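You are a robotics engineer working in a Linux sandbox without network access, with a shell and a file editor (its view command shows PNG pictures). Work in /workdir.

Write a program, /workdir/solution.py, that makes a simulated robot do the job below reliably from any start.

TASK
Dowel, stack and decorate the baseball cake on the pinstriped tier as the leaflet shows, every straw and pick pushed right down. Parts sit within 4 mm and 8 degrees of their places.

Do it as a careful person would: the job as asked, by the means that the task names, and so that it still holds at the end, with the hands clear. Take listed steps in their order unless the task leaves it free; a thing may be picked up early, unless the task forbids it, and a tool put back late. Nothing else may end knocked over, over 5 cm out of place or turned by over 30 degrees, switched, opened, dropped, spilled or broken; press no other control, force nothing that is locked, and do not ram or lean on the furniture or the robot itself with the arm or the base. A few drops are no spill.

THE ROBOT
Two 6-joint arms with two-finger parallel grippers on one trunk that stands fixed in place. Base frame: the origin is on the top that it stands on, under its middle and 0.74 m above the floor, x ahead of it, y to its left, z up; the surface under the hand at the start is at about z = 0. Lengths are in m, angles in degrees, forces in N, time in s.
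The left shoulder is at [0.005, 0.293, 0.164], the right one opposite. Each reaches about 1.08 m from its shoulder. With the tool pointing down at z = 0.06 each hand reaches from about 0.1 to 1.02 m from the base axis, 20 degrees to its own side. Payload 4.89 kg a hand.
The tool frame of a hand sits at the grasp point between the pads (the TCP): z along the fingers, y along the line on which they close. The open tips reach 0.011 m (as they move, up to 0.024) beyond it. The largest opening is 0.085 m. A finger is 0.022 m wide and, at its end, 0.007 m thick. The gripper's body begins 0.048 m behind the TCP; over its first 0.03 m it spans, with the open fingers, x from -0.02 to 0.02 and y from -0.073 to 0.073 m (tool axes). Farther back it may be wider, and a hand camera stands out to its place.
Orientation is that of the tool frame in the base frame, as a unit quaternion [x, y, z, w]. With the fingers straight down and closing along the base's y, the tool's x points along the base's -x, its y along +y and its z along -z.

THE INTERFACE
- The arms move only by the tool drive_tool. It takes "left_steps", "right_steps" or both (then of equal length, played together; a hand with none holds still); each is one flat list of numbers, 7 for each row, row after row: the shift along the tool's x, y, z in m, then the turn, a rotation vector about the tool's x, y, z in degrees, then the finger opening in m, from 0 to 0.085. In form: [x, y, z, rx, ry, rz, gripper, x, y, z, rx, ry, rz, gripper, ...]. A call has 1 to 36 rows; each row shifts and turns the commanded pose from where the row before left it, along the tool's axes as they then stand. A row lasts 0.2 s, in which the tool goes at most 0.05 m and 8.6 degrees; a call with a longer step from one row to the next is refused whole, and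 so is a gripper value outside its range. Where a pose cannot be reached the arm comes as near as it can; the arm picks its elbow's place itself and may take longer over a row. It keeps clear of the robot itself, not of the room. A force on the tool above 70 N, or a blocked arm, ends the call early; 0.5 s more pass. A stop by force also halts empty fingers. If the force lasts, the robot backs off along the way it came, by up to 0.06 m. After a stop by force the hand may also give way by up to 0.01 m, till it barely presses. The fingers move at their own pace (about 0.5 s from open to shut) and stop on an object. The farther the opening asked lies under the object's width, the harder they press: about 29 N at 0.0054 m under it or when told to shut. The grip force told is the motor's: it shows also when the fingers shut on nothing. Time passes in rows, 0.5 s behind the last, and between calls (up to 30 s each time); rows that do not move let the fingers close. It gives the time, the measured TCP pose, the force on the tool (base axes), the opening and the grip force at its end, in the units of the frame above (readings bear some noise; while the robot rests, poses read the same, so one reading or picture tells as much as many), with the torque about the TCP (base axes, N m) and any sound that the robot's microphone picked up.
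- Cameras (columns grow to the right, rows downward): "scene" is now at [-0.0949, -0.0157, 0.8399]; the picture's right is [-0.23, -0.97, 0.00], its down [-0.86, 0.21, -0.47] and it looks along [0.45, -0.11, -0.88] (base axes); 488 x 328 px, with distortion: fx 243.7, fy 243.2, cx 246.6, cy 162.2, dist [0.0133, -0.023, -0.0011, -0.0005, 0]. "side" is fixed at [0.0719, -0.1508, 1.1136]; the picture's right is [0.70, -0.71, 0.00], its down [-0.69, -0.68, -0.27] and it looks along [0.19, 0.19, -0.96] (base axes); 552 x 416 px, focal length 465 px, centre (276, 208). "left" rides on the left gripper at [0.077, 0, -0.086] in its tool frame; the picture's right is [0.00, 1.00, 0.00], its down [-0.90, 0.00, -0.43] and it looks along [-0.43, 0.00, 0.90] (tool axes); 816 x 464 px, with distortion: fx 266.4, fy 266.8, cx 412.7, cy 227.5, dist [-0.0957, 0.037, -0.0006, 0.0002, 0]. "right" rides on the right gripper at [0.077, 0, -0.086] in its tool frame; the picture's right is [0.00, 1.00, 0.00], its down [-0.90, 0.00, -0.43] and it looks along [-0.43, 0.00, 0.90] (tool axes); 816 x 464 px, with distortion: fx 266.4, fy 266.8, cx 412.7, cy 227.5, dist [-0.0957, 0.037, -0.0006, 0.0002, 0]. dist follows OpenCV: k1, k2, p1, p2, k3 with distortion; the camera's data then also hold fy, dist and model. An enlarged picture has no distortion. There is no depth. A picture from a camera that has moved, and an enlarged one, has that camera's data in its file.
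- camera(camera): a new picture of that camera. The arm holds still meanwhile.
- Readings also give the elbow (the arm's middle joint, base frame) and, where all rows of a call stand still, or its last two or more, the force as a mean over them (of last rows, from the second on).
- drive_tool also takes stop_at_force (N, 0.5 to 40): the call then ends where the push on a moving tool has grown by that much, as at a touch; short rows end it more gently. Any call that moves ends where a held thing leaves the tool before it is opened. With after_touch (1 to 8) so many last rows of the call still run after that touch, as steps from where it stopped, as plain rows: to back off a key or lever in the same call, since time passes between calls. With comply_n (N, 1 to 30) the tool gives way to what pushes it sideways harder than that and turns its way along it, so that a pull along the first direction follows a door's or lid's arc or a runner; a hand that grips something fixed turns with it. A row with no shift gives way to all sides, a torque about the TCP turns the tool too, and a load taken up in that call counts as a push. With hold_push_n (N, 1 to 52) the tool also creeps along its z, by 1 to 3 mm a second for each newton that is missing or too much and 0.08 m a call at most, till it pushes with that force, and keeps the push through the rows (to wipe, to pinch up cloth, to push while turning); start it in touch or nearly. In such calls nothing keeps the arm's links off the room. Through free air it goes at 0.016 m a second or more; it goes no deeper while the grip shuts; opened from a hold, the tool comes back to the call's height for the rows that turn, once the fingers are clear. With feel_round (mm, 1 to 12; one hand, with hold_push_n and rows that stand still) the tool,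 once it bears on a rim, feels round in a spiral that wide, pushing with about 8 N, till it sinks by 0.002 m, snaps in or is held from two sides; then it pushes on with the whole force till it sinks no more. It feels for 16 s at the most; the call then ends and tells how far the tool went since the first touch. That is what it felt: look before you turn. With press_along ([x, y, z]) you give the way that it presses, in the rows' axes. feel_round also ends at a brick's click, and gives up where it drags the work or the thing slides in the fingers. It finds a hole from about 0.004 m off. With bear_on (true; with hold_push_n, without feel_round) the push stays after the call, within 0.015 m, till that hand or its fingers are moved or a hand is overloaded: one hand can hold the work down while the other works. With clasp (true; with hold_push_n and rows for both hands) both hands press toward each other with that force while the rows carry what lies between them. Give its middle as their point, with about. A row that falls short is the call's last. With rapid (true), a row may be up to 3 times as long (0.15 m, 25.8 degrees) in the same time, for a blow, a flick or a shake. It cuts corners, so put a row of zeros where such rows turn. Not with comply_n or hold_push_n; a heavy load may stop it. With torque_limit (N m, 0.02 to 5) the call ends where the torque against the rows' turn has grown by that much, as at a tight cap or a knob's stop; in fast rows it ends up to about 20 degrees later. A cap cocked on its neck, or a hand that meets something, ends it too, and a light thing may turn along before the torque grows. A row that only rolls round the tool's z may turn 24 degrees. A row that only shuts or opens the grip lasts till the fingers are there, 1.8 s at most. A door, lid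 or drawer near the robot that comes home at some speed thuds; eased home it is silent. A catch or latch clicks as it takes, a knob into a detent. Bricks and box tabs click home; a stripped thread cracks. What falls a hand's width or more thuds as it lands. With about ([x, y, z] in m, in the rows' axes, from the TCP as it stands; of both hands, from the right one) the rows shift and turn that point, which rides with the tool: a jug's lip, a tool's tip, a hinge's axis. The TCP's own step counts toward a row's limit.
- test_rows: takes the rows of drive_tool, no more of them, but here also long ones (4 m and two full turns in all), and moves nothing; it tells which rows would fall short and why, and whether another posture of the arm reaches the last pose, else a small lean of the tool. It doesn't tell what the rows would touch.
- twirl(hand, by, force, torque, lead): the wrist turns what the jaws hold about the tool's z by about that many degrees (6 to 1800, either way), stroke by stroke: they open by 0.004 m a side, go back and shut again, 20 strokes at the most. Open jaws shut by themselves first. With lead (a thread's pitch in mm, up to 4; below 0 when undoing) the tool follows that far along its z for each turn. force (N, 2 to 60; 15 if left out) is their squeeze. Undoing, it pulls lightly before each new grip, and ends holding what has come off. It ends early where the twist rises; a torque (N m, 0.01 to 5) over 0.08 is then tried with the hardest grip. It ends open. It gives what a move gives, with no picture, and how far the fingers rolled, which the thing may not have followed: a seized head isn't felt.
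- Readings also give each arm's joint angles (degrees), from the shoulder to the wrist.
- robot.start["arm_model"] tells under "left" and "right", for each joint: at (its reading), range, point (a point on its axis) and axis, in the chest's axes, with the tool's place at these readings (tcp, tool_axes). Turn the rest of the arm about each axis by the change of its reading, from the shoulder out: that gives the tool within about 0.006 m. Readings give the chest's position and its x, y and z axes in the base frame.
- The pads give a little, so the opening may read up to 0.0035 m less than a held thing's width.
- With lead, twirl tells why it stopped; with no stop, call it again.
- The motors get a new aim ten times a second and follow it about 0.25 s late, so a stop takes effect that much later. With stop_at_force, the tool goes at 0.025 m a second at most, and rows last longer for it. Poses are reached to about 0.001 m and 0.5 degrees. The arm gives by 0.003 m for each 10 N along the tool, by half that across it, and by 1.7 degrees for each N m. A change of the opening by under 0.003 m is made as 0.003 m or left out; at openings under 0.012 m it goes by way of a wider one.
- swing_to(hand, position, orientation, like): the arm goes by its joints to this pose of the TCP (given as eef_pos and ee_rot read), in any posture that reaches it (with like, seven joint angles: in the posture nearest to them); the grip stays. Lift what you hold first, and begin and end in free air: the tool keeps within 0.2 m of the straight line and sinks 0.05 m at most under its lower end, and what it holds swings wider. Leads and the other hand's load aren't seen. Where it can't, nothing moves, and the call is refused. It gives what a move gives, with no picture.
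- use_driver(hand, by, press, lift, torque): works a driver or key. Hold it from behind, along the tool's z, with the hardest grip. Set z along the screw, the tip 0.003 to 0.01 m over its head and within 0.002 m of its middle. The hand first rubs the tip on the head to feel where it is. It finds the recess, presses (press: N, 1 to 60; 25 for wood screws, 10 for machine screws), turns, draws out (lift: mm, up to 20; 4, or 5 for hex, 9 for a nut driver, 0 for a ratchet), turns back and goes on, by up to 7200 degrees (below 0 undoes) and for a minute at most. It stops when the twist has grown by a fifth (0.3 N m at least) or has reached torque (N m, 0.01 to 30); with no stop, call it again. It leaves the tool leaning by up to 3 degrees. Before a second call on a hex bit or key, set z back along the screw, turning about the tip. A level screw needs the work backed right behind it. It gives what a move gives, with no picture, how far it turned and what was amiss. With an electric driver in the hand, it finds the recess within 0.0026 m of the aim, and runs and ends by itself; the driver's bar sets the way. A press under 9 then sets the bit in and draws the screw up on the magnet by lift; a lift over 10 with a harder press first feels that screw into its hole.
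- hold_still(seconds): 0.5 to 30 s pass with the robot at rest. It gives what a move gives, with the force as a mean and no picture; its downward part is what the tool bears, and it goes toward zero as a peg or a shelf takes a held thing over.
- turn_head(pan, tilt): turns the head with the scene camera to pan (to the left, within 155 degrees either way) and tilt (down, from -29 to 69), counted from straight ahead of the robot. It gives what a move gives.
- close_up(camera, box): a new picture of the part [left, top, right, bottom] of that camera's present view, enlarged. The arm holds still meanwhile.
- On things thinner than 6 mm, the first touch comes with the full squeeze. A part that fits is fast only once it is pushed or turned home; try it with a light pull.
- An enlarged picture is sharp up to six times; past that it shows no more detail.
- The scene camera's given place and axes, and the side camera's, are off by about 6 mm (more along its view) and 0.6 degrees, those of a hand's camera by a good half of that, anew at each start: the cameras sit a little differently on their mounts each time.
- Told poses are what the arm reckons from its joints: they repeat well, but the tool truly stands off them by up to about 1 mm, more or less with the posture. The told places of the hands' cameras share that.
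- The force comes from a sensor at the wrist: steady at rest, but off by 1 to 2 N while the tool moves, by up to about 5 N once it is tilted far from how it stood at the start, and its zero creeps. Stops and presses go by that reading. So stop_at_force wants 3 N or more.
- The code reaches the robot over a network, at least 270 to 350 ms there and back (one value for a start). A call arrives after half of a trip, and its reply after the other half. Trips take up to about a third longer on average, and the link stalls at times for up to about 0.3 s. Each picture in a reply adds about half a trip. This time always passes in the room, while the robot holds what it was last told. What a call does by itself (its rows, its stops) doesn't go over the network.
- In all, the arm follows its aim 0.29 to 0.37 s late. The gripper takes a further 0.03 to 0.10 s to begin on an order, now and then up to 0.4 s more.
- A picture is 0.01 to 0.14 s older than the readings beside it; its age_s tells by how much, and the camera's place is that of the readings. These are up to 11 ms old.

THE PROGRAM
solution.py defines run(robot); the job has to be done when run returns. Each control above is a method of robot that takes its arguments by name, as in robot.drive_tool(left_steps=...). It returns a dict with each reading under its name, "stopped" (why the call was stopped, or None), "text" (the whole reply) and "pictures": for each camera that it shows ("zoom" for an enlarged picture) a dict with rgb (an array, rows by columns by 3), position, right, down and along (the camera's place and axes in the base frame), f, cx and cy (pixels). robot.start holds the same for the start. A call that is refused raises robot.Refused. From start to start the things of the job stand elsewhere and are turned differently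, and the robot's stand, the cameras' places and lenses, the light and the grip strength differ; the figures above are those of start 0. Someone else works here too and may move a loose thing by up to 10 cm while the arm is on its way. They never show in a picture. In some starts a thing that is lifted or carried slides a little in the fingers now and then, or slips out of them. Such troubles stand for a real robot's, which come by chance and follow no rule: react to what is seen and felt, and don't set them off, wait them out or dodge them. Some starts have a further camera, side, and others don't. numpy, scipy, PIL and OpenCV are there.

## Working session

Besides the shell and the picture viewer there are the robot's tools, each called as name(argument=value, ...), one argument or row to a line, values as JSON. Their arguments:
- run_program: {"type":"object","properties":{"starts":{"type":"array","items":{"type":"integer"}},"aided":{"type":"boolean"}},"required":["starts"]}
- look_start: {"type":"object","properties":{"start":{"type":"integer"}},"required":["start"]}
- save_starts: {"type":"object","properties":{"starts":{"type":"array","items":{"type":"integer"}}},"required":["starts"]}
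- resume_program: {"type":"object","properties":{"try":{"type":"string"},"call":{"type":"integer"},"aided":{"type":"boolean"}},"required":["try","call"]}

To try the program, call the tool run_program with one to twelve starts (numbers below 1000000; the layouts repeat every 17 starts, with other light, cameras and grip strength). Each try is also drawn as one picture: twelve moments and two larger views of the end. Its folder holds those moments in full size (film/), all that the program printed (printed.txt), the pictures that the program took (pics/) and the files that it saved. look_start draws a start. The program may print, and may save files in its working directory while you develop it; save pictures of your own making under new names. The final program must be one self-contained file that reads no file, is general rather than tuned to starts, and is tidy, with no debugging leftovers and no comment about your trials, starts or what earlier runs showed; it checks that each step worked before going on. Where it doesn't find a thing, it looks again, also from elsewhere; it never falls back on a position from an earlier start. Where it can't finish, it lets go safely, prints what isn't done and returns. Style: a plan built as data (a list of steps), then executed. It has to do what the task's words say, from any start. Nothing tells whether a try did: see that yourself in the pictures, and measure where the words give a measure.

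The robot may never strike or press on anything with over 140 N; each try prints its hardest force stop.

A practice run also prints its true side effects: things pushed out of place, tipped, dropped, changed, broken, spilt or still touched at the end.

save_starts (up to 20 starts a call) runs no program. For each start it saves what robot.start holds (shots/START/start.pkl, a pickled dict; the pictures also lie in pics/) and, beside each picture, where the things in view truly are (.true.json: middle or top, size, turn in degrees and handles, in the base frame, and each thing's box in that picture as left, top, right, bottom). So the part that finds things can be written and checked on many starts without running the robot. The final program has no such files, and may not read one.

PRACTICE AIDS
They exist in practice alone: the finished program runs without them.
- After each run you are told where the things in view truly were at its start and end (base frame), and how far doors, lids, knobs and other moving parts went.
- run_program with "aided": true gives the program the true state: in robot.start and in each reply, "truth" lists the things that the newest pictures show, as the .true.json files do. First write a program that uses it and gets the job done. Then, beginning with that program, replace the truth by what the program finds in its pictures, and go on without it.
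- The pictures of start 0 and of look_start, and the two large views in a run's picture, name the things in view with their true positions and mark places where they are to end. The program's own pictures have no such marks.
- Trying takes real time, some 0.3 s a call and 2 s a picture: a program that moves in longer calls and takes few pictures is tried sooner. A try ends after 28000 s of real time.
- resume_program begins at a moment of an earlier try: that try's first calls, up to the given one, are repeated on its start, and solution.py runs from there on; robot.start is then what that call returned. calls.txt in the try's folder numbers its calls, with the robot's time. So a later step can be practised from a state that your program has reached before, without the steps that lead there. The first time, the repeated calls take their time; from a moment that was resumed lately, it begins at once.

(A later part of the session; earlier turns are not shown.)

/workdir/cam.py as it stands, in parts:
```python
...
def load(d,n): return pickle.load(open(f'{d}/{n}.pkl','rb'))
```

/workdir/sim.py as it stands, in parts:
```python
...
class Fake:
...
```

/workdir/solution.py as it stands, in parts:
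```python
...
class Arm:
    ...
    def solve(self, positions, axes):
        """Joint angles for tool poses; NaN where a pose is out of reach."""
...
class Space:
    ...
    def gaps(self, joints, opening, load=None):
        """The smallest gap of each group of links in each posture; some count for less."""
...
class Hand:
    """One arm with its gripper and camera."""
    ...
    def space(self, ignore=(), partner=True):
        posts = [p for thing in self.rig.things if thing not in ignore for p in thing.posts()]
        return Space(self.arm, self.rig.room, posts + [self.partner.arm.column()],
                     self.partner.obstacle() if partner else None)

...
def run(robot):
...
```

run_program(
  starts=[17,18,19,20,21,22,23,24,25,27,29,30],
)

```text
start 17: the program ran to its end; ended at 56 s after 30 calls; force stops 0; side effects: none; picture: runs/018_start17/film.png
truly, at the start (base frame, m): pinstriped tier middle [0.359, -0.081, 0.054], turned -88.0 degrees; grass tier middle [0.398, 0.171, 0.031], turned -90.0 degrees; baseball tier middle [0.427, -0.385, 0.039], turned -58.0 degrees; long dowel straw middle [0.157, 0.104, 0.067], turned 93.0 degrees; long dowel straw middle [0.197, 0.199, 0.067], turned 93.0 degrees; long dowel straw middle [0.2, 0.153, 0.067], turned 93.0 degrees; long dowel straw middle [0.203, 0.107, 0.067], turned 93.0 degrees; short dowel straw middle [0.148, 0.242, 0.049], turned 93.0 degrees; short dowel straw middle [0.151, 0.196, 0.049], turned 93.0 degrees; short dowel straw middle [0.154, 0.15, 0.049], turned 93.0 degrees; centre rod middle [0.194, 0.245, 0.099], turned 93.0 degrees; bat candle middle [0.159, -0.284, 0.063], turned 118.0 degrees; bat candle middle [0.181, -0.325, 0.063], turned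 118.0 degrees; bat candle middle [0.202, -0.365, 0.063], turned 118.0 degrees; bat candle middle [0.224, -0.406, 0.063], turned 118.0 degrees; bat candle middle [0.221, -0.303, 0.063], turned 118.0 degrees
truly, at the end (base frame, m): pinstriped tier middle [0.359, -0.081, 0.054], turned -88.0 degrees; grass tier middle [0.398, 0.171, 0.031], turned -90.0 degrees; baseball tier middle [0.427, -0.385, 0.039], turned -58.0 degrees; long dowel straw middle [0.157, 0.104, 0.067], turned 93.0 degrees; long dowel straw middle [0.197, 0.199, 0.067], turned 93.0 degrees; long dowel straw middle [0.2, 0.153, 0.067], turned 93.0 degrees; long dowel straw middle [0.203, 0.107, 0.067], turned 93.0 degrees; short dowel straw middle [0.148, 0.242, 0.049], turned 93.0 degrees; short dowel straw middle [0.151, 0.196, 0.049], turned 93.0 degrees; short dowel straw middle [0.154, 0.15, 0.049], turned 93.0 degrees; centre rod middle [0.194, 0.245, 0.099], turned 93.0 degrees; bat candle middle [0.159, -0.284, 0.063], turned 118.0 degrees; bat candle middle [0.181, -0.325, 0.063], turned 118.0 degrees; bat candle middle [0.202, -0.365, 0.063], turned 118.0 degrees; bat candle middle [0.224, -0.406, 0.063], turned 118.0 degrees; bat candle middle [0.221, -0.303, 0.063], turned 118.0 degrees

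start 18: the program ran to its end; ended at 64 s after 31 calls; force stops 0; side effects: none; picture: runs/018_start18/film.png
truly, at the start (base frame, m): pinstriped tier middle [0.329, -0.012, 0.054], turned -91.0 degrees; grass tier middle [0.416, 0.222, 0.031], turned -84.0 degrees; baseball tier middle [0.577, -0.231, 0.039], turned -160.0 degrees; long dowel straw middle [0.234, 0.173, 0.067], turned 93.0 degrees; long dowel straw middle [0.276, 0.267, 0.067], turned 93.0 degrees; long dowel straw middle [0.278, 0.221, 0.067], turned 93.0 degrees; long dowel straw middle [0.28, 0.175, 0.067], turned 93.0 degrees; short dowel straw middle [0.228, 0.311, 0.049], turned 93.0 degrees; short dowel straw middle [0.23, 0.265, 0.049], turned 93.0 degrees; short dowel straw middle [0.232, 0.219, 0.049], turned 93.0 degrees; centre rod middle [0.274, 0.313, 0.099], turned 93.0 degrees; bat candle middle [0.266, -0.213, 0.063], turned 61.0 degrees; bat candle middle [0.244, -0.253, 0.063], turned 61.0 degrees; bat candle middle [0.221, -0.294, 0.063], turned 61.0 degrees; bat candle middle [0.199, -0.334, 0.063], turned 61.0 degrees; bat candle middle [0.284, -0.275, 0.063], turned 61.0 degrees
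truly, at the end (base frame, m): pinstriped tier middle [0.329, -0.012, 0.054], turned -91.0 degrees; grass tier middle [0.416, 0.222, 0.031], turned -84.0 degrees; baseball tier middle [0.577, -0.231, 0.039], turned -160.0 degrees; long dowel straw middle [0.234, 0.173, 0.067], turned 93.0 degrees; long dowel straw middle [0.276, 0.267, 0.067], turned 93.0 degrees; long dowel straw middle [0.278, 0.221, 0.067], turned 93.0 degrees; long dowel straw middle [0.28, 0.175, 0.067], turned 93.0 degrees; short dowel straw middle [0.228, 0.311, 0.049], turned 93.0 degrees; short dowel straw middle [0.23, 0.265, 0.049], turned 93.0 degrees; short dowel straw middle [0.232, 0.219, 0.049], turned 93.0 degrees; centre rod middle [0.274, 0.313, 0.099], turned 93.0 degrees; bat candle middle [0.266, -0.213, 0.063], turned 61.0 degrees; bat candle middle [0.244, -0.253, 0.063], turned 61.0 degrees; bat candle middle [0.221, -0.294, 0.063], turned 61.0 degrees; bat candle middle [0.199, -0.334, 0.063], turned 61.0 degrees; bat candle middle [0.284, -0.275, 0.063], turned 61.0 degrees

start 19: the program ran to its end; ended at 54 s after 30 calls; force stops 0; side effects: none; picture: runs/018_start19/film.png
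truly, at the start (base frame, m): pinstriped tier middle [0.353, -0.121, 0.054], turned -93.0 degrees; grass tier middle [0.44, 0.161, 0.031], turned -83.0 degrees; baseball tier middle [0.45, -0.379, 0.039], turned 57.0 degrees; long dowel straw middle [0.27, 0.053, 0.067], turned 94.0 degrees; long dowel straw middle [0.309, 0.148, 0.067], turned 94.0 degrees; long dowel straw middle [0.312, 0.102, 0.067], turned 94.0 degrees; long dowel straw middle [0.316, 0.056, 0.067], turned 94.0 degrees; short dowel straw middle [0.261, 0.191, 0.049], turned 94.0 degrees; short dowel straw middle [0.264, 0.145, 0.049], turned 94.0 degrees; short dowel straw middle [0.267, 0.099, 0.049], turned 94.0 degrees; centre rod middle [0.306, 0.194, 0.099], turned 94.0 degrees; bat candle middle [0.209, -0.34, 0.063], turned 106.0 degrees; bat candle middle [0.222, -0.384, 0.063], turned 106.0 degrees; bat candle middle [0.235, -0.428, 0.063], turned 106.0 degrees; bat candle middle [0.247, -0.473, 0.063], turned 106.0 degrees; bat candle middle [0.266, -0.371, 0.063], turned 106.0 degrees
truly, at the end (base frame, m): pinstriped tier middle [0.353, -0.121, 0.054], turned -93.0 degrees; grass tier middle [0.44, 0.161, 0.031], turned -83.0 degrees; baseball tier middle [0.45, -0.379, 0.039], turned 57.0 degrees; long dowel straw middle [0.27, 0.053, 0.067], turned 94.0 degrees; long dowel straw middle [0.309, 0.148, 0.067], turned 94.0 degrees; long dowel straw middle [0.312, 0.102, 0.067], turned 94.0 degrees; long dowel straw middle [0.316, 0.056, 0.067], turned 94.0 degrees; short dowel straw middle [0.261, 0.191, 0.049], turned 94.0 degrees; short dowel straw middle [0.264, 0.145, 0.049], turned 94.0 degrees; short dowel straw middle [0.267, 0.099, 0.049], turned 94.0 degrees; centre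 rod middle [0.306, 0.194, 0.099], turned 94.0 degrees; bat candle middle [0.209, -0.34, 0.063], turned 106.0 degrees; bat candle middle [0.222, -0.384, 0.063], turned 106.0 degrees; bat candle middle [0.235, -0.428, 0.063], turned 106.0 degrees; bat candle middle [0.247, -0.473, 0.063], turned 106.0 degrees; bat candle middle [0.266, -0.371, 0.063], turned 106.0 degrees

start 20: the program ran to its end; ended at 63 s after 31 calls; force stops 0; side effects: none; picture: runs/018_start20/film.png
truly, at the start (base frame, m): pinstriped tier middle [0.362, -0.035, 0.054], turned -91.0 degrees; grass tier middle [0.345, 0.266, 0.031], turned -91.0 degrees; baseball tier middle [0.373, -0.254, 0.039], turned 93.0 degrees; long dowel straw middle [0.151, 0.171, 0.067], turned 80.0 degrees; long dowel straw middle [0.212, 0.254, 0.067], turned 80.0 degrees; long dowel straw middle [0.204, 0.208, 0.067], turned 80.0 degrees; long dowel straw middle [0.196, 0.163, 0.067], turned 80.0 degrees; short dowel straw middle [0.175, 0.307, 0.049], turned 80.0 degrees; short dowel straw middle [0.167, 0.262, 0.049], turned 80.0 degrees; short dowel straw middle [0.159, 0.216, 0.049], turned 80.0 degrees; centre rod middle [0.22, 0.299, 0.099], turned 80.0 degrees; bat candle middle [0.177, -0.244, 0.063], turned 102.0 degrees; bat candle middle [0.186, -0.289, 0.063], turned 102.0 degrees; bat candle middle [0.196, -0.334, 0.063], turned 102.0 degrees; bat candle middle [0.205, -0.379, 0.063], turned 102.0 degrees; bat candle middle [0.231, -0.28, 0.063], turned 102.0 degrees
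truly, at the end (base frame, m): pinstriped tier middle [0.362, -0.035, 0.054], turned -91.0 degrees; grass tier middle [0.345, 0.266, 0.031], turned -91.0 degrees; baseball tier middle [0.373, -0.254, 0.039], turned 93.0 degrees; long dowel straw middle [0.151, 0.171, 0.067], turned 80.0 degrees; long dowel straw middle [0.212, 0.254, 0.067], turned 80.0 degrees; long dowel straw middle [0.204, 0.208, 0.067], turned 80.0 degrees; long dowel straw middle [0.196, 0.163, 0.067], turned 80.0 degrees; short dowel straw middle [0.175, 0.307, 0.049], turned 80.0 degrees; short dowel straw middle [0.167, 0.262, 0.049], turned 80.0 degrees; short dowel straw middle [0.159, 0.216, 0.049], turned 80.0 degrees; centre rod middle [0.22, 0.299, 0.099], turned 80.0 degrees; bat candle middle [0.177, -0.244, 0.063], turned 102.0 degrees; bat candle middle [0.186, -0.289, 0.063], turned 102.0 degrees; bat candle middle [0.196, -0.334, 0.063], turned 102.0 degrees; bat candle middle [0.205, -0.379, 0.063], turned 102.0 degrees; bat candle middle [0.231, -0.28, 0.063], turned 102.0 degrees

start 21: the program ran to its end; ended at 55 s after 30 calls; force stops 0; side effects: none; picture: runs/018_start21/film.png
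truly, at the start (base frame, m): pinstriped tier middle [0.315, -0.429, 0.054], turned -94.0 degrees; grass tier middle [0.431, -0.18, 0.031], turned -86.0 degrees; baseball tier middle [0.369, -0.666, 0.039], turned -27.0 degrees; long dowel straw middle [0.26, -0.231, 0.067], turned 90.0 degrees; long dowel straw middle [0.306, -0.139, 0.067], turned 90.0 degrees; long dowel straw middle [0.306, -0.185, 0.067], turned 90.0 degrees; long dowel straw middle [0.306, -0.231, 0.067], turned 90.0 degrees; short dowel straw middle [0.26, -0.093, 0.049], turned 90.0 degrees; short dowel straw middle [0.26, -0.139, 0.049], turned 90.0 degrees; short dowel straw middle [0.26, -0.185, 0.049], turned 90.0 degrees; centre rod middle [0.306, -0.093, 0.099], turned 90.0 degrees; bat candle middle [0.189, -0.653, 0.063], turned 86.0 degrees; bat candle middle [0.185, -0.698, 0.063], turned 86.0 degrees; bat candle middle [0.182, -0.744, 0.063], turned 86.0 degrees; bat candle middle [0.178, -0.79, 0.063], turned 86.0 degrees; bat candle middle [0.231, -0.702, 0.063], turned 86.0 degrees
truly, at the end (base frame, m): pinstriped tier middle [0.315, -0.429, 0.054], turned -94.0 degrees; grass tier middle [0.431, -0.18, 0.031], turned -86.0 degrees; baseball tier middle [0.369, -0.666, 0.039], turned -27.0 degrees; long dowel straw middle [0.26, -0.231, 0.067], turned 90.0 degrees; long dowel straw middle [0.306, -0.139, 0.067], turned 90.0 degrees; long dowel straw middle [0.306, -0.185, 0.067], turned 90.0 degrees; long dowel straw middle [0.306, -0.231, 0.067], turned 90.0 degrees; short dowel straw middle [0.26, -0.093, 0.049], turned 90.0 degrees; short dowel straw middle [0.26, -0.139, 0.049], turned 90.0 degrees; short dowel straw middle [0.26, -0.185, 0.049], turned 90.0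 degrees; centre rod middle [0.306, -0.093, 0.099], turned 90.0 degrees; bat candle middle [0.189, -0.653, 0.063], turned 86.0 degrees; bat candle middle [0.185, -0.698, 0.063], turned 86.0 degrees; bat candle middle [0.182, -0.744, 0.063], turned 86.0 degrees; bat candle middle [0.178, -0.79, 0.063], turned 86.0 degrees; bat candle middle [0.231, -0.702, 0.063], turned 86.0 degrees

start 22: the program ran to its end; ended at 60 s after 30 calls; force stops 0; side effects: none; picture: runs/018_start22/film.png
truly, at the start (base frame, m): pinstriped tier middle [0.298, -0.067, 0.054], turned -92.0 degrees; grass tier middle [0.399, 0.203, 0.031], turned -90.0 degrees; baseball tier middle [0.404, -0.3, 0.039], turned -174.0 degrees; long dowel straw middle [0.218, 0.12, 0.067], turned 97.0 degrees; long dowel straw middle [0.254, 0.217, 0.067], turned 97.0 degrees; long dowel straw middle [0.259, 0.171, 0.067], turned 97.0 degrees; long dowel straw middle [0.264, 0.125, 0.067], turned 97.0 degrees; short dowel straw middle [0.203, 0.257, 0.049], turned 97.0 degrees; short dowel straw middle [0.208, 0.211, 0.049], turned 97.0 degrees; short dowel straw middle [0.213, 0.166, 0.049], turned 97.0 degrees; centre rod middle [0.248, 0.262, 0.099], turned 97.0 degrees; bat candle middle [0.153, -0.308, 0.063], turned 115.0 degrees; bat candle middle [0.173, -0.349, 0.063], turned 115.0 degrees; bat candle middle [0.193, -0.391, 0.063], turned 115.0 degrees; bat candle middle [0.212, -0.433, 0.063], turned 115.0 degrees; bat candle middle [0.214, -0.33, 0.063], turned 115.0 degrees
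truly, at the end (base frame, m): pinstriped tier middle [0.298, -0.067, 0.054], turned -92.0 degrees; grass tier middle [0.399, 0.203, 0.031], turned -90.0 degrees; baseball tier middle [0.404, -0.3, 0.039], turned -174.0 degrees; long dowel straw middle [0.218, 0.12, 0.067], turned 97.0 degrees; long dowel straw middle [0.254, 0.217, 0.067], turned 97.0 degrees; long dowel straw middle [0.259, 0.171, 0.067], turned 97.0 degrees; long dowel straw middle [0.264, 0.125, 0.067], turned 97.0 degrees; short dowel straw middle [0.203, 0.257, 0.049], turned 97.0 degrees; short dowel straw middle [0.208, 0.211, 0.049], turned 97.0 degrees; short dowel straw middle [0.213, 0.166, 0.049], turned 97.0 degrees; centre rod middle [0.248, 0.262, 0.099], turned 97.0 degrees; bat candle middle [0.159, -0.31, 0.063], turned 114.0 degrees; bat candle middle [0.176, -0.351, 0.063], turned 115.0 degrees; bat candle middle [0.195, -0.393, 0.063], turned 115.0 degrees; bat candle middle [0.214, -0.435, 0.063], turned 115.0 degrees; bat candle middle [0.219, -0.333, 0.063], turned 115.0 degrees
picks stopped in row 15 (right hand): the arm was blocked (upper arm on something outside); the commanded pose is now the measured one

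start 23: the program ran to its end; ended at 61 s after 31 calls; force stops 0; side effects: none; picture: runs/018_start23/film.png
truly, at the start (base frame, m): pinstriped tier middle [0.354, -0.025, 0.054], turned 89.0 degrees; grass tier middle [0.418, 0.243, 0.031], turned -73.0 degrees; baseball tier middle [0.49, -0.252, 0.039], turned 164.0 degrees; long dowel straw middle [0.207, 0.169, 0.067], turned 78.0 degrees; long dowel straw middle [0.271, 0.249, 0.067], turned 78.0 degrees; long dowel straw middle [0.261, 0.204, 0.067], turned 78.0 degrees; long dowel straw middle [0.251, 0.159, 0.067], turned 78.0 degrees; short dowel straw middle [0.236, 0.304, 0.049], turned 78.0 degrees; short dowel straw middle [0.226, 0.259, 0.049], turned 78.0 degrees; short dowel straw middle [0.216, 0.214, 0.049], turned 78.0 degrees; centre rod middle [0.281, 0.294, 0.099], turned 78.0 degrees; bat candle middle [0.161, -0.271, 0.063], turned 113.0 degrees; bat candle middle [0.179, -0.313, 0.063], turned 113.0 degrees; bat candle middle [0.197, -0.355, 0.063], turned 113.0 degrees; bat candle middle [0.215, -0.398, 0.063], turned 113.0 degrees; bat candle middle [0.221, -0.295, 0.063], turned 113.0 degrees
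truly, at the end (base frame, m): pinstriped tier middle [0.354, -0.025, 0.054], turned 89.0 degrees; grass tier middle [0.418, 0.243, 0.031], turned -73.0 degrees; baseball tier middle [0.49, -0.252, 0.039], turned 164.0 degrees; long dowel straw middle [0.207, 0.169, 0.067], turned 78.0 degrees; long dowel straw middle [0.271, 0.249, 0.067], turned 78.0 degrees; long dowel straw middle [0.261, 0.204, 0.067], turned 78.0 degrees; long dowel straw middle [0.251, 0.159, 0.067], turned 78.0 degrees; short dowel straw middle [0.236, 0.304, 0.049], turned 78.0 degrees; short dowel straw middle [0.226, 0.259, 0.049], turned 78.0 degrees; short dowel straw middle [0.216, 0.214, 0.049], turned 78.0 degrees; centre rod middle [0.281, 0.294, 0.099], turned 78.0 degrees; bat candle middle [0.161, -0.271, 0.063], turned 113.0 degrees; bat candle middle [0.179, -0.313, 0.063], turned 113.0 degrees; bat candle middle [0.197, -0.355, 0.063], turned 113.0 degrees; bat candle middle [0.215, -0.398, 0.063], turned 113.0 degrees; bat candle middle [0.221, -0.295, 0.063], turned 113.0 degrees

start 24: the program ran to its end; ended at 59 s after 32 calls; force stops 0; side effects: none; picture: runs/018_start24/film.png
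truly, at the start (base frame, m): pinstriped tier middle [0.352, -0.223, 0.054], turned -90.0 degrees; grass tier middle [0.442, 0.009, 0.031], turned -87.0 degrees; baseball tier middle [0.517, -0.555, 0.039], turned -144.0 degrees; long dowel straw middle [0.238, -0.054, 0.067], turned 86.0 degrees; long dowel straw middle [0.291, 0.034, 0.067], turned 86.0 degrees; long dowel straw middle [0.288, -0.011, 0.067], turned 86.0 degrees; long dowel straw middle [0.284, -0.057, 0.067], turned 86.0 degrees; short dowel straw middle [0.249, 0.084, 0.049], turned 86.0 degrees; short dowel straw middle [0.245, 0.038, 0.049], turned 86.0 degrees; short dowel straw middle [0.242, -0.008, 0.049], turned 86.0 degrees; centre rod middle [0.295, 0.08, 0.099], turned 86.0 degrees; bat candle middle [0.331, -0.486, 0.063], turned 95.0 degrees; bat candle middle [0.335, -0.532, 0.063], turned 95.0 degrees; bat candle middle [0.339, -0.578, 0.063], turned 95.0 degrees; bat candle middle [0.343, -0.624, 0.063], turned 95.0 degrees; bat candle middle [0.381, -0.528, 0.063], turned 95.0 degrees
truly, at the end (base frame, m): pinstriped tier middle [0.352, -0.223, 0.054], turned -90.0 degrees; grass tier middle [0.443, 0.009, 0.031], turned -87.0 degrees; baseball tier middle [0.517, -0.555, 0.039], turned -144.0 degrees; long dowel straw middle [0.313, -0.004, 0.07], turned 132.0 degrees; long dowel straw middle [0.294, 0.097, 0.069], turned 125.0 degrees; long dowel straw middle [0.322, 0.061, 0.07], turned 127.0 degrees; long dowel straw middle [0.35, 0.024, 0.071], turned 119.0 degrees; short dowel straw middle [0.23, 0.106, 0.049], turned 128.0 degrees; short dowel straw middle [0.258, 0.07, 0.05], turned 128.0 degrees; short dowel straw middle [0.285, 0.033, 0.051], turned 128.0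 degrees; centre rod middle [0.263, 0.135, 0.1], turned 127.0 degrees; bat candle middle [0.331, -0.486, 0.063], turned 95.0 degrees; bat candle middle [0.335, -0.532, 0.063], turned 95.0 degrees; bat candle middle [0.339, -0.578, 0.063], turned 95.0 degrees; bat candle middle [0.343, -0.624, 0.063], turned 95.0 degrees; bat candle middle [0.381, -0.528, 0.063], turned 95.0 degrees

start 25: the program ran to its end; ended at 80 s after 32 calls; force stops 0; side effects: none; picture: runs/018_start25/film.png
truly, at the start (base frame, m): pinstriped tier middle [0.369, -0.425, 0.054], turned -89.0 degrees; grass tier middle [0.428, -0.161, 0.031], turned -80.0 degrees; baseball tier middle [0.439, -0.676, 0.039], turned 46.0 degrees; long dowel straw middle [0.264, -0.253, 0.067], turned 94.0 degrees; long dowel straw middle [0.304, -0.158, 0.067], turned 94.0 degrees; long dowel straw middle [0.307, -0.204, 0.067], turned 94.0 degrees; long dowel straw middle [0.31, -0.25, 0.067], turned 94.0 degrees; short dowel straw middle [0.255, -0.116, 0.049], turned 94.0 degrees; short dowel straw middle [0.258, -0.161, 0.049], turned 94.0 degrees; short dowel straw middle [0.261, -0.207, 0.049], turned 94.0 degrees; centre rod middle [0.3, -0.112, 0.099], turned 94.0 degrees; bat candle middle [0.172, -0.625, 0.063], turned 98.0 degrees; bat candle middle [0.178, -0.671, 0.063], turned 98.0 degrees; bat candle middle [0.184, -0.717, 0.063], turned 98.0 degrees; bat candle middle [0.19, -0.762, 0.063], turned 98.0 degrees; bat candle middle [0.223, -0.665, 0.063], turned 98.0 degrees
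truly, at the end (base frame, m): pinstriped tier middle [0.369, -0.425, 0.054], turned -89.0 degrees; grass tier middle [0.428, -0.161, 0.031], turned -80.0 degrees; baseball tier middle [0.439, -0.676, 0.039], turned 46.0 degrees; long dowel straw middle [0.264, -0.253, 0.067], turned 94.0 degrees; long dowel straw middle [0.304, -0.158, 0.067], turned 94.0 degrees; long dowel straw middle [0.307, -0.204, 0.067], turned 94.0 degrees; long dowel straw middle [0.31, -0.25, 0.067], turned 94.0 degrees; short dowel straw middle [0.255, -0.116, 0.049], turned 94.0 degrees; short dowel straw middle [0.258, -0.161, 0.049], turned 94.0 degrees; short dowel straw middle [0.261, -0.207, 0.049], turned 94.0 degrees; centre rod middle [0.3, -0.112, 0.099], turned 94.0 degrees; bat candle middle [0.172, -0.625, 0.063], turned 98.0 degrees; bat candle middle [0.178, -0.671, 0.063], turned 98.0 degrees; bat candle middle [0.184, -0.717, 0.063], turned 98.0 degrees; bat candle middle [0.19, -0.762, 0.063], turned 98.0 degrees; bat candle middle [0.223, -0.665, 0.063], turned 98.0 degrees
ball no camera can get there

start 27: the program ran to its end; ended at 81 s after 32 calls; force stops 0; side effects: none; picture: runs/018_start27/film.png
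truly, at the start (base frame, m): pinstriped tier middle [0.333, -0.119, 0.054], turned 95.0 degrees; grass tier middle [0.362, 0.116, 0.031], turned -82.0 degrees; baseball tier middle [0.465, -0.385, 0.039], turned -29.0 degrees; long dowel straw middle [0.175, 0.063, 0.067], turned 104.0 degrees; long dowel straw middle [0.198, 0.163, 0.067], turned 104.0 degrees; long dowel straw middle [0.209, 0.118, 0.067], turned 104.0 degrees; long dowel straw middle [0.22, 0.073, 0.067], turned 104.0 degrees; short dowel straw middle [0.142, 0.197, 0.049], turned 104.0 degrees; short dowel straw middle [0.153, 0.152, 0.049], turned 104.0 degrees; short dowel straw middle [0.164, 0.107, 0.049], turned 104.0 degrees; centre rod middle [0.187, 0.208, 0.099], turned 104.0 degrees; bat candle middle [0.261, -0.388, 0.063], turned 68.0 degrees; bat candle middle [0.244, -0.431, 0.063], turned 68.0 degrees; bat candle middle [0.226, -0.474, 0.063], turned 68.0 degrees; bat candle middle [0.209, -0.516, 0.063], turned 68.0 degrees; bat candle middle [0.286, -0.449, 0.063], turned 68.0 degrees
truly, at the end (base frame, m): pinstriped tier middle [0.333, -0.119, 0.054], turned 95.0 degrees; grass tier middle [0.362, 0.116, 0.031], turned -82.0 degrees; baseball tier middle [0.465, -0.385, 0.039], turned -29.0 degrees; long dowel straw middle [0.175, 0.063, 0.067], turned 104.0 degrees; long dowel straw middle [0.198, 0.163, 0.067], turned 104.0 degrees; long dowel straw middle [0.209, 0.118, 0.067], turned 104.0 degrees; long dowel straw middle [0.22, 0.073, 0.067], turned 104.0 degrees; short dowel straw middle [0.142, 0.197, 0.049], turned 104.0 degrees; short dowel straw middle [0.153, 0.152, 0.049], turned 104.0 degrees; short dowel straw middle [0.164, 0.107, 0.049], turned 104.0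 degrees; centre rod middle [0.187, 0.208, 0.099], turned 104.0 degrees; bat candle middle [0.261, -0.388, 0.063], turned 68.0 degrees; bat candle middle [0.244, -0.431, 0.063], turned 68.0 degrees; bat candle middle [0.226, -0.474, 0.063], turned 68.0 degrees; bat candle middle [0.209, -0.516, 0.063], turned 68.0 degrees; bat candle middle [0.286, -0.449, 0.063], turned 68.0 degrees
ball no camera can get there

start 29: the program ran to its end; ended at 58 s after 31 calls; force stops 0; side effects: none; picture: runs/018_start29/film.png
truly, at the start (base frame, m): pinstriped tier middle [0.314, -0.431, 0.054], turned -94.0 degrees; grass tier middle [0.381, -0.194, 0.031], turned -95.0 degrees; baseball tier middle [0.423, -0.78, 0.039], turned 90.0 degrees; long dowel straw middle [0.163, -0.24, 0.067], turned 96.0 degrees; long dowel straw middle [0.198, -0.144, 0.067], turned 96.0 degrees; long dowel straw middle [0.203, -0.189, 0.067], turned 96.0 degrees; long dowel straw middle [0.208, -0.235, 0.067], turned 96.0 degrees; short dowel straw middle [0.148, -0.103, 0.049], turned 96.0 degrees; short dowel straw middle [0.153, -0.149, 0.049], turned 96.0 degrees; short dowel straw middle [0.158, -0.194, 0.049], turned 96.0 degrees; centre rod middle [0.194, -0.098, 0.099], turned 96.0 degrees; bat candle middle [0.113, -0.61, 0.063], turned 93.0 degrees; bat candle middle [0.116, -0.656, 0.063], turned 93.0 degrees; bat candle middle [0.119, -0.702, 0.063], turned 93.0 degrees; bat candle middle [0.121, -0.748, 0.063], turned 93.0 degrees; bat candle middle [0.162, -0.653, 0.063], turned 93.0 degrees
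truly, at the end (base frame, m): pinstriped tier middle [0.314, -0.431, 0.054], turned -94.0 degrees; grass tier middle [0.381, -0.194, 0.031], turned -95.0 degrees; baseball tier middle [0.423, -0.78, 0.039], turned 90.0 degrees; long dowel straw middle [0.163, -0.24, 0.067], turned 98.0 degrees; long dowel straw middle [0.198, -0.144, 0.067], turned 96.0 degrees; long dowel straw middle [0.203, -0.189, 0.067], turned 96.0 degrees; long dowel straw middle [0.208, -0.235, 0.067], turned 96.0 degrees; short dowel straw middle [0.148, -0.103, 0.049], turned 96.0 degrees; short dowel straw middle [0.153, -0.149, 0.049], turned 96.0 degrees; short dowel straw middle [0.158, -0.194, 0.049], turned 96.0 degrees; centre rod middle [0.194, -0.098, 0.099], turned 96.0 degrees; bat candle middle [0.113, -0.61, 0.063], turned 93.0 degrees; bat candle middle [0.116, -0.656, 0.063], turned 93.0 degrees; bat candle middle [0.119, -0.702, 0.063], turned 93.0 degrees; bat candle middle [0.121, -0.748, 0.063], turned 93.0 degrees; bat candle middle [0.162, -0.653, 0.063], turned 93.0 degrees

start 30: the program ran to its end; ended at 57 s after 30 calls; force stops 0; side effects: none; picture: runs/018_start30/film.png
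truly, at the start (base frame, m): pinstriped tier middle [0.266, -0.079, 0.054], turned -86.0 degrees; grass tier middle [0.386, 0.207, 0.031], turned -89.0 degrees; baseball tier middle [0.575, -0.311, 0.039], turned 59.0 degrees; long dowel straw middle [0.133, 0.124, 0.067], turned 69.0 degrees; long dowel straw middle [0.209, 0.193, 0.067], turned 69.0 degrees; long dowel straw middle [0.193, 0.15, 0.067], turned 69.0 degrees; long dowel straw middle [0.176, 0.108, 0.067], turned 69.0 degrees; short dowel straw middle [0.183, 0.253, 0.049], turned 69.0 degrees; short dowel straw middle [0.167, 0.21, 0.049], turned 69.0 degrees; short dowel straw middle [0.15, 0.167, 0.049], turned 69.0 degrees; centre rod middle [0.226, 0.236, 0.099], turned 69.0 degrees; bat candle middle [0.243, -0.295, 0.063], turned 104.0 degrees; bat candle middle [0.254, -0.339, 0.063], turned 104.0 degrees; bat candle middle [0.266, -0.384, 0.063], turned 104.0 degrees; bat candle middle [0.277, -0.429, 0.063], turned 104.0 degrees; bat candle middle [0.299, -0.328, 0.063], turned 104.0 degrees
truly, at the end (base frame, m): pinstriped tier middle [0.266, -0.079, 0.054], turned -86.0 degrees; grass tier middle [0.386, 0.207, 0.031], turned -89.0 degrees; baseball tier middle [0.575, -0.311, 0.039], turned 59.0 degrees; long dowel straw middle [0.133, 0.124, 0.067], turned 69.0 degrees; long dowel straw middle [0.209, 0.193, 0.067], turned 69.0 degrees; long dowel straw middle [0.193, 0.15, 0.067], turned 69.0 degrees; long dowel straw middle [0.176, 0.108, 0.067], turned 69.0 degrees; short dowel straw middle [0.183, 0.253, 0.049], turned 69.0 degrees; short dowel straw middle [0.167, 0.21, 0.049], turned 69.0 degrees; short dowel straw middle [0.15, 0.167, 0.049], turned 69.0 degrees;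 centre rod middle [0.226, 0.236, 0.099], turned 69.0 degrees; bat candle middle [0.243, -0.295, 0.063], turned 104.0 degrees; bat candle middle [0.254, -0.339, 0.063], turned 104.0 degrees; bat candle middle [0.266, -0.384, 0.063], turned 104.0 degrees; bat candle middle [0.277, -0.429, 0.063], turned 104.0 degrees; bat candle middle [0.299, -0.328, 0.063], turned 104.0 degrees
```

```bash
ls /workdir/runs | tail -12; ls /workdir/runs/*start17
```

```text
018_start17
018_start18
018_start19
018_start20
018_start21
018_start22
018_start23
018_start24
018_start25
018_start27
018_start29
018_start30
ball_right.pkl
cal0_left.pkl
cal0_right.pkl
cal1_left.pkl
cal1_right.pkl
cal2_left.pkl
cal2_right.pkl
calls.txt
film
film.png
firstA_left.pkl
firstA_right.pkl
firstB_left.pkl
firstB_right.pkl
first_left.pkl
first_right.pkl
first_scene.pkl
grass_left.pkl
leaflet.pkl
picks_right.pkl
pics
printed.txt
solution.py
straws_left.pkl
```

```bash
cd /workdir; tail -8 runs/018_start22/calls.txt; python3 - <<'E'
import sys
from sim import *
exec(open('solution.py').read())
keepv=lambda *a,**k:None; picture=zoom=close_up=lambda *a,**k:None
old=Hand.follow
def follow(self,rows,*a,**k):
    if self.name=='right':
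        q=self.arm.solve(np.array([r[0] for r in rows]),np.array([r[1] for r in rows])); g=self.space().gaps(q,0.085)
        print(len(rows),q[-1].round(),'min q1',q[:,0].min().round(1),'row15',q[min(14,len(q)-1)].round(),g.min(0))
    return old(self,rows,*a,**k)
Hand.follow=follow
run(Fake(pickle.load(open('shots/5/start.pkl','rb')),Arm))
E
python3 - <<'E'
import cv2,glob,numpy as np
f=sorted(glob.glob('/workdir/runs/018_start24/film/*.png')); print([x.split('/')[-1] for x in f])
cv2.imwrite('/workdir/v/a.png',np.vstack([np.hstack([cv2.resize(cv2.imread(x),(520,325)) for x in f[i:i+3]]) for i in(0,3)]))
E
```

```text
23 41.0 s drive_tool
24 41.4 s close_up
25 50.0 s drive_tool
26 51.2 s drive_tool
27 51.5 s close_up
28 55.6 s drive_tool
29 59.3 s drive_tool
30 59.7 s close_up
9 [32. -0. 98. 89. 86. 22.] min q1 0.8 row15 [32. -0. 98. 89. 86. 22.] [0.052  0.0599 0.0771 0.0794 1.    ]
14 [ 23. -19. 127. 110.  80. 103.] min q1 22.6 row15 [ 23. -19. 127. 110.  80. 103.] [0.1385 0.1185 0.0348 0.089  1.    ]
23 [ 46.   5. 104. 100.  96. -34.] min q1 23.0 row15 [ 38.  -3. 112. 104.  91.  11.] [0.1399 0.1189 0.035  0.0646 1.    ]
8 [ 13.  -7. 122. 110.  99. -67.] min q1 13.0 row15 [ 13.  -7. 122. 110.  99. -67.] [0.1006 0.0945 0.073  0.0719 1.    ]
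7 [  1. -41. 124.  77.  98. -48.] min q1 1.2 row15 [  1. -41. 124.  77.  98. -48.] [0.0534 0.0907 0.0673 0.0707 1.    ]
11 [ 28.  10.  92. 102.  90.  28.] min q1 2.2 row15 [ 28.  10.  92. 102.  90.  28.] [0.0576 0.0921 0.0581 0.0805 1.    ]
['00_0s.png', '01_5s.png', '02_6s.png', '03_13s.png', '04_19s.png', '05_24s.png', '06_24s.png', '07_30s.png', '08_35s.png', '09_46s.png', '10_54s.png', '11_59s.png']
```

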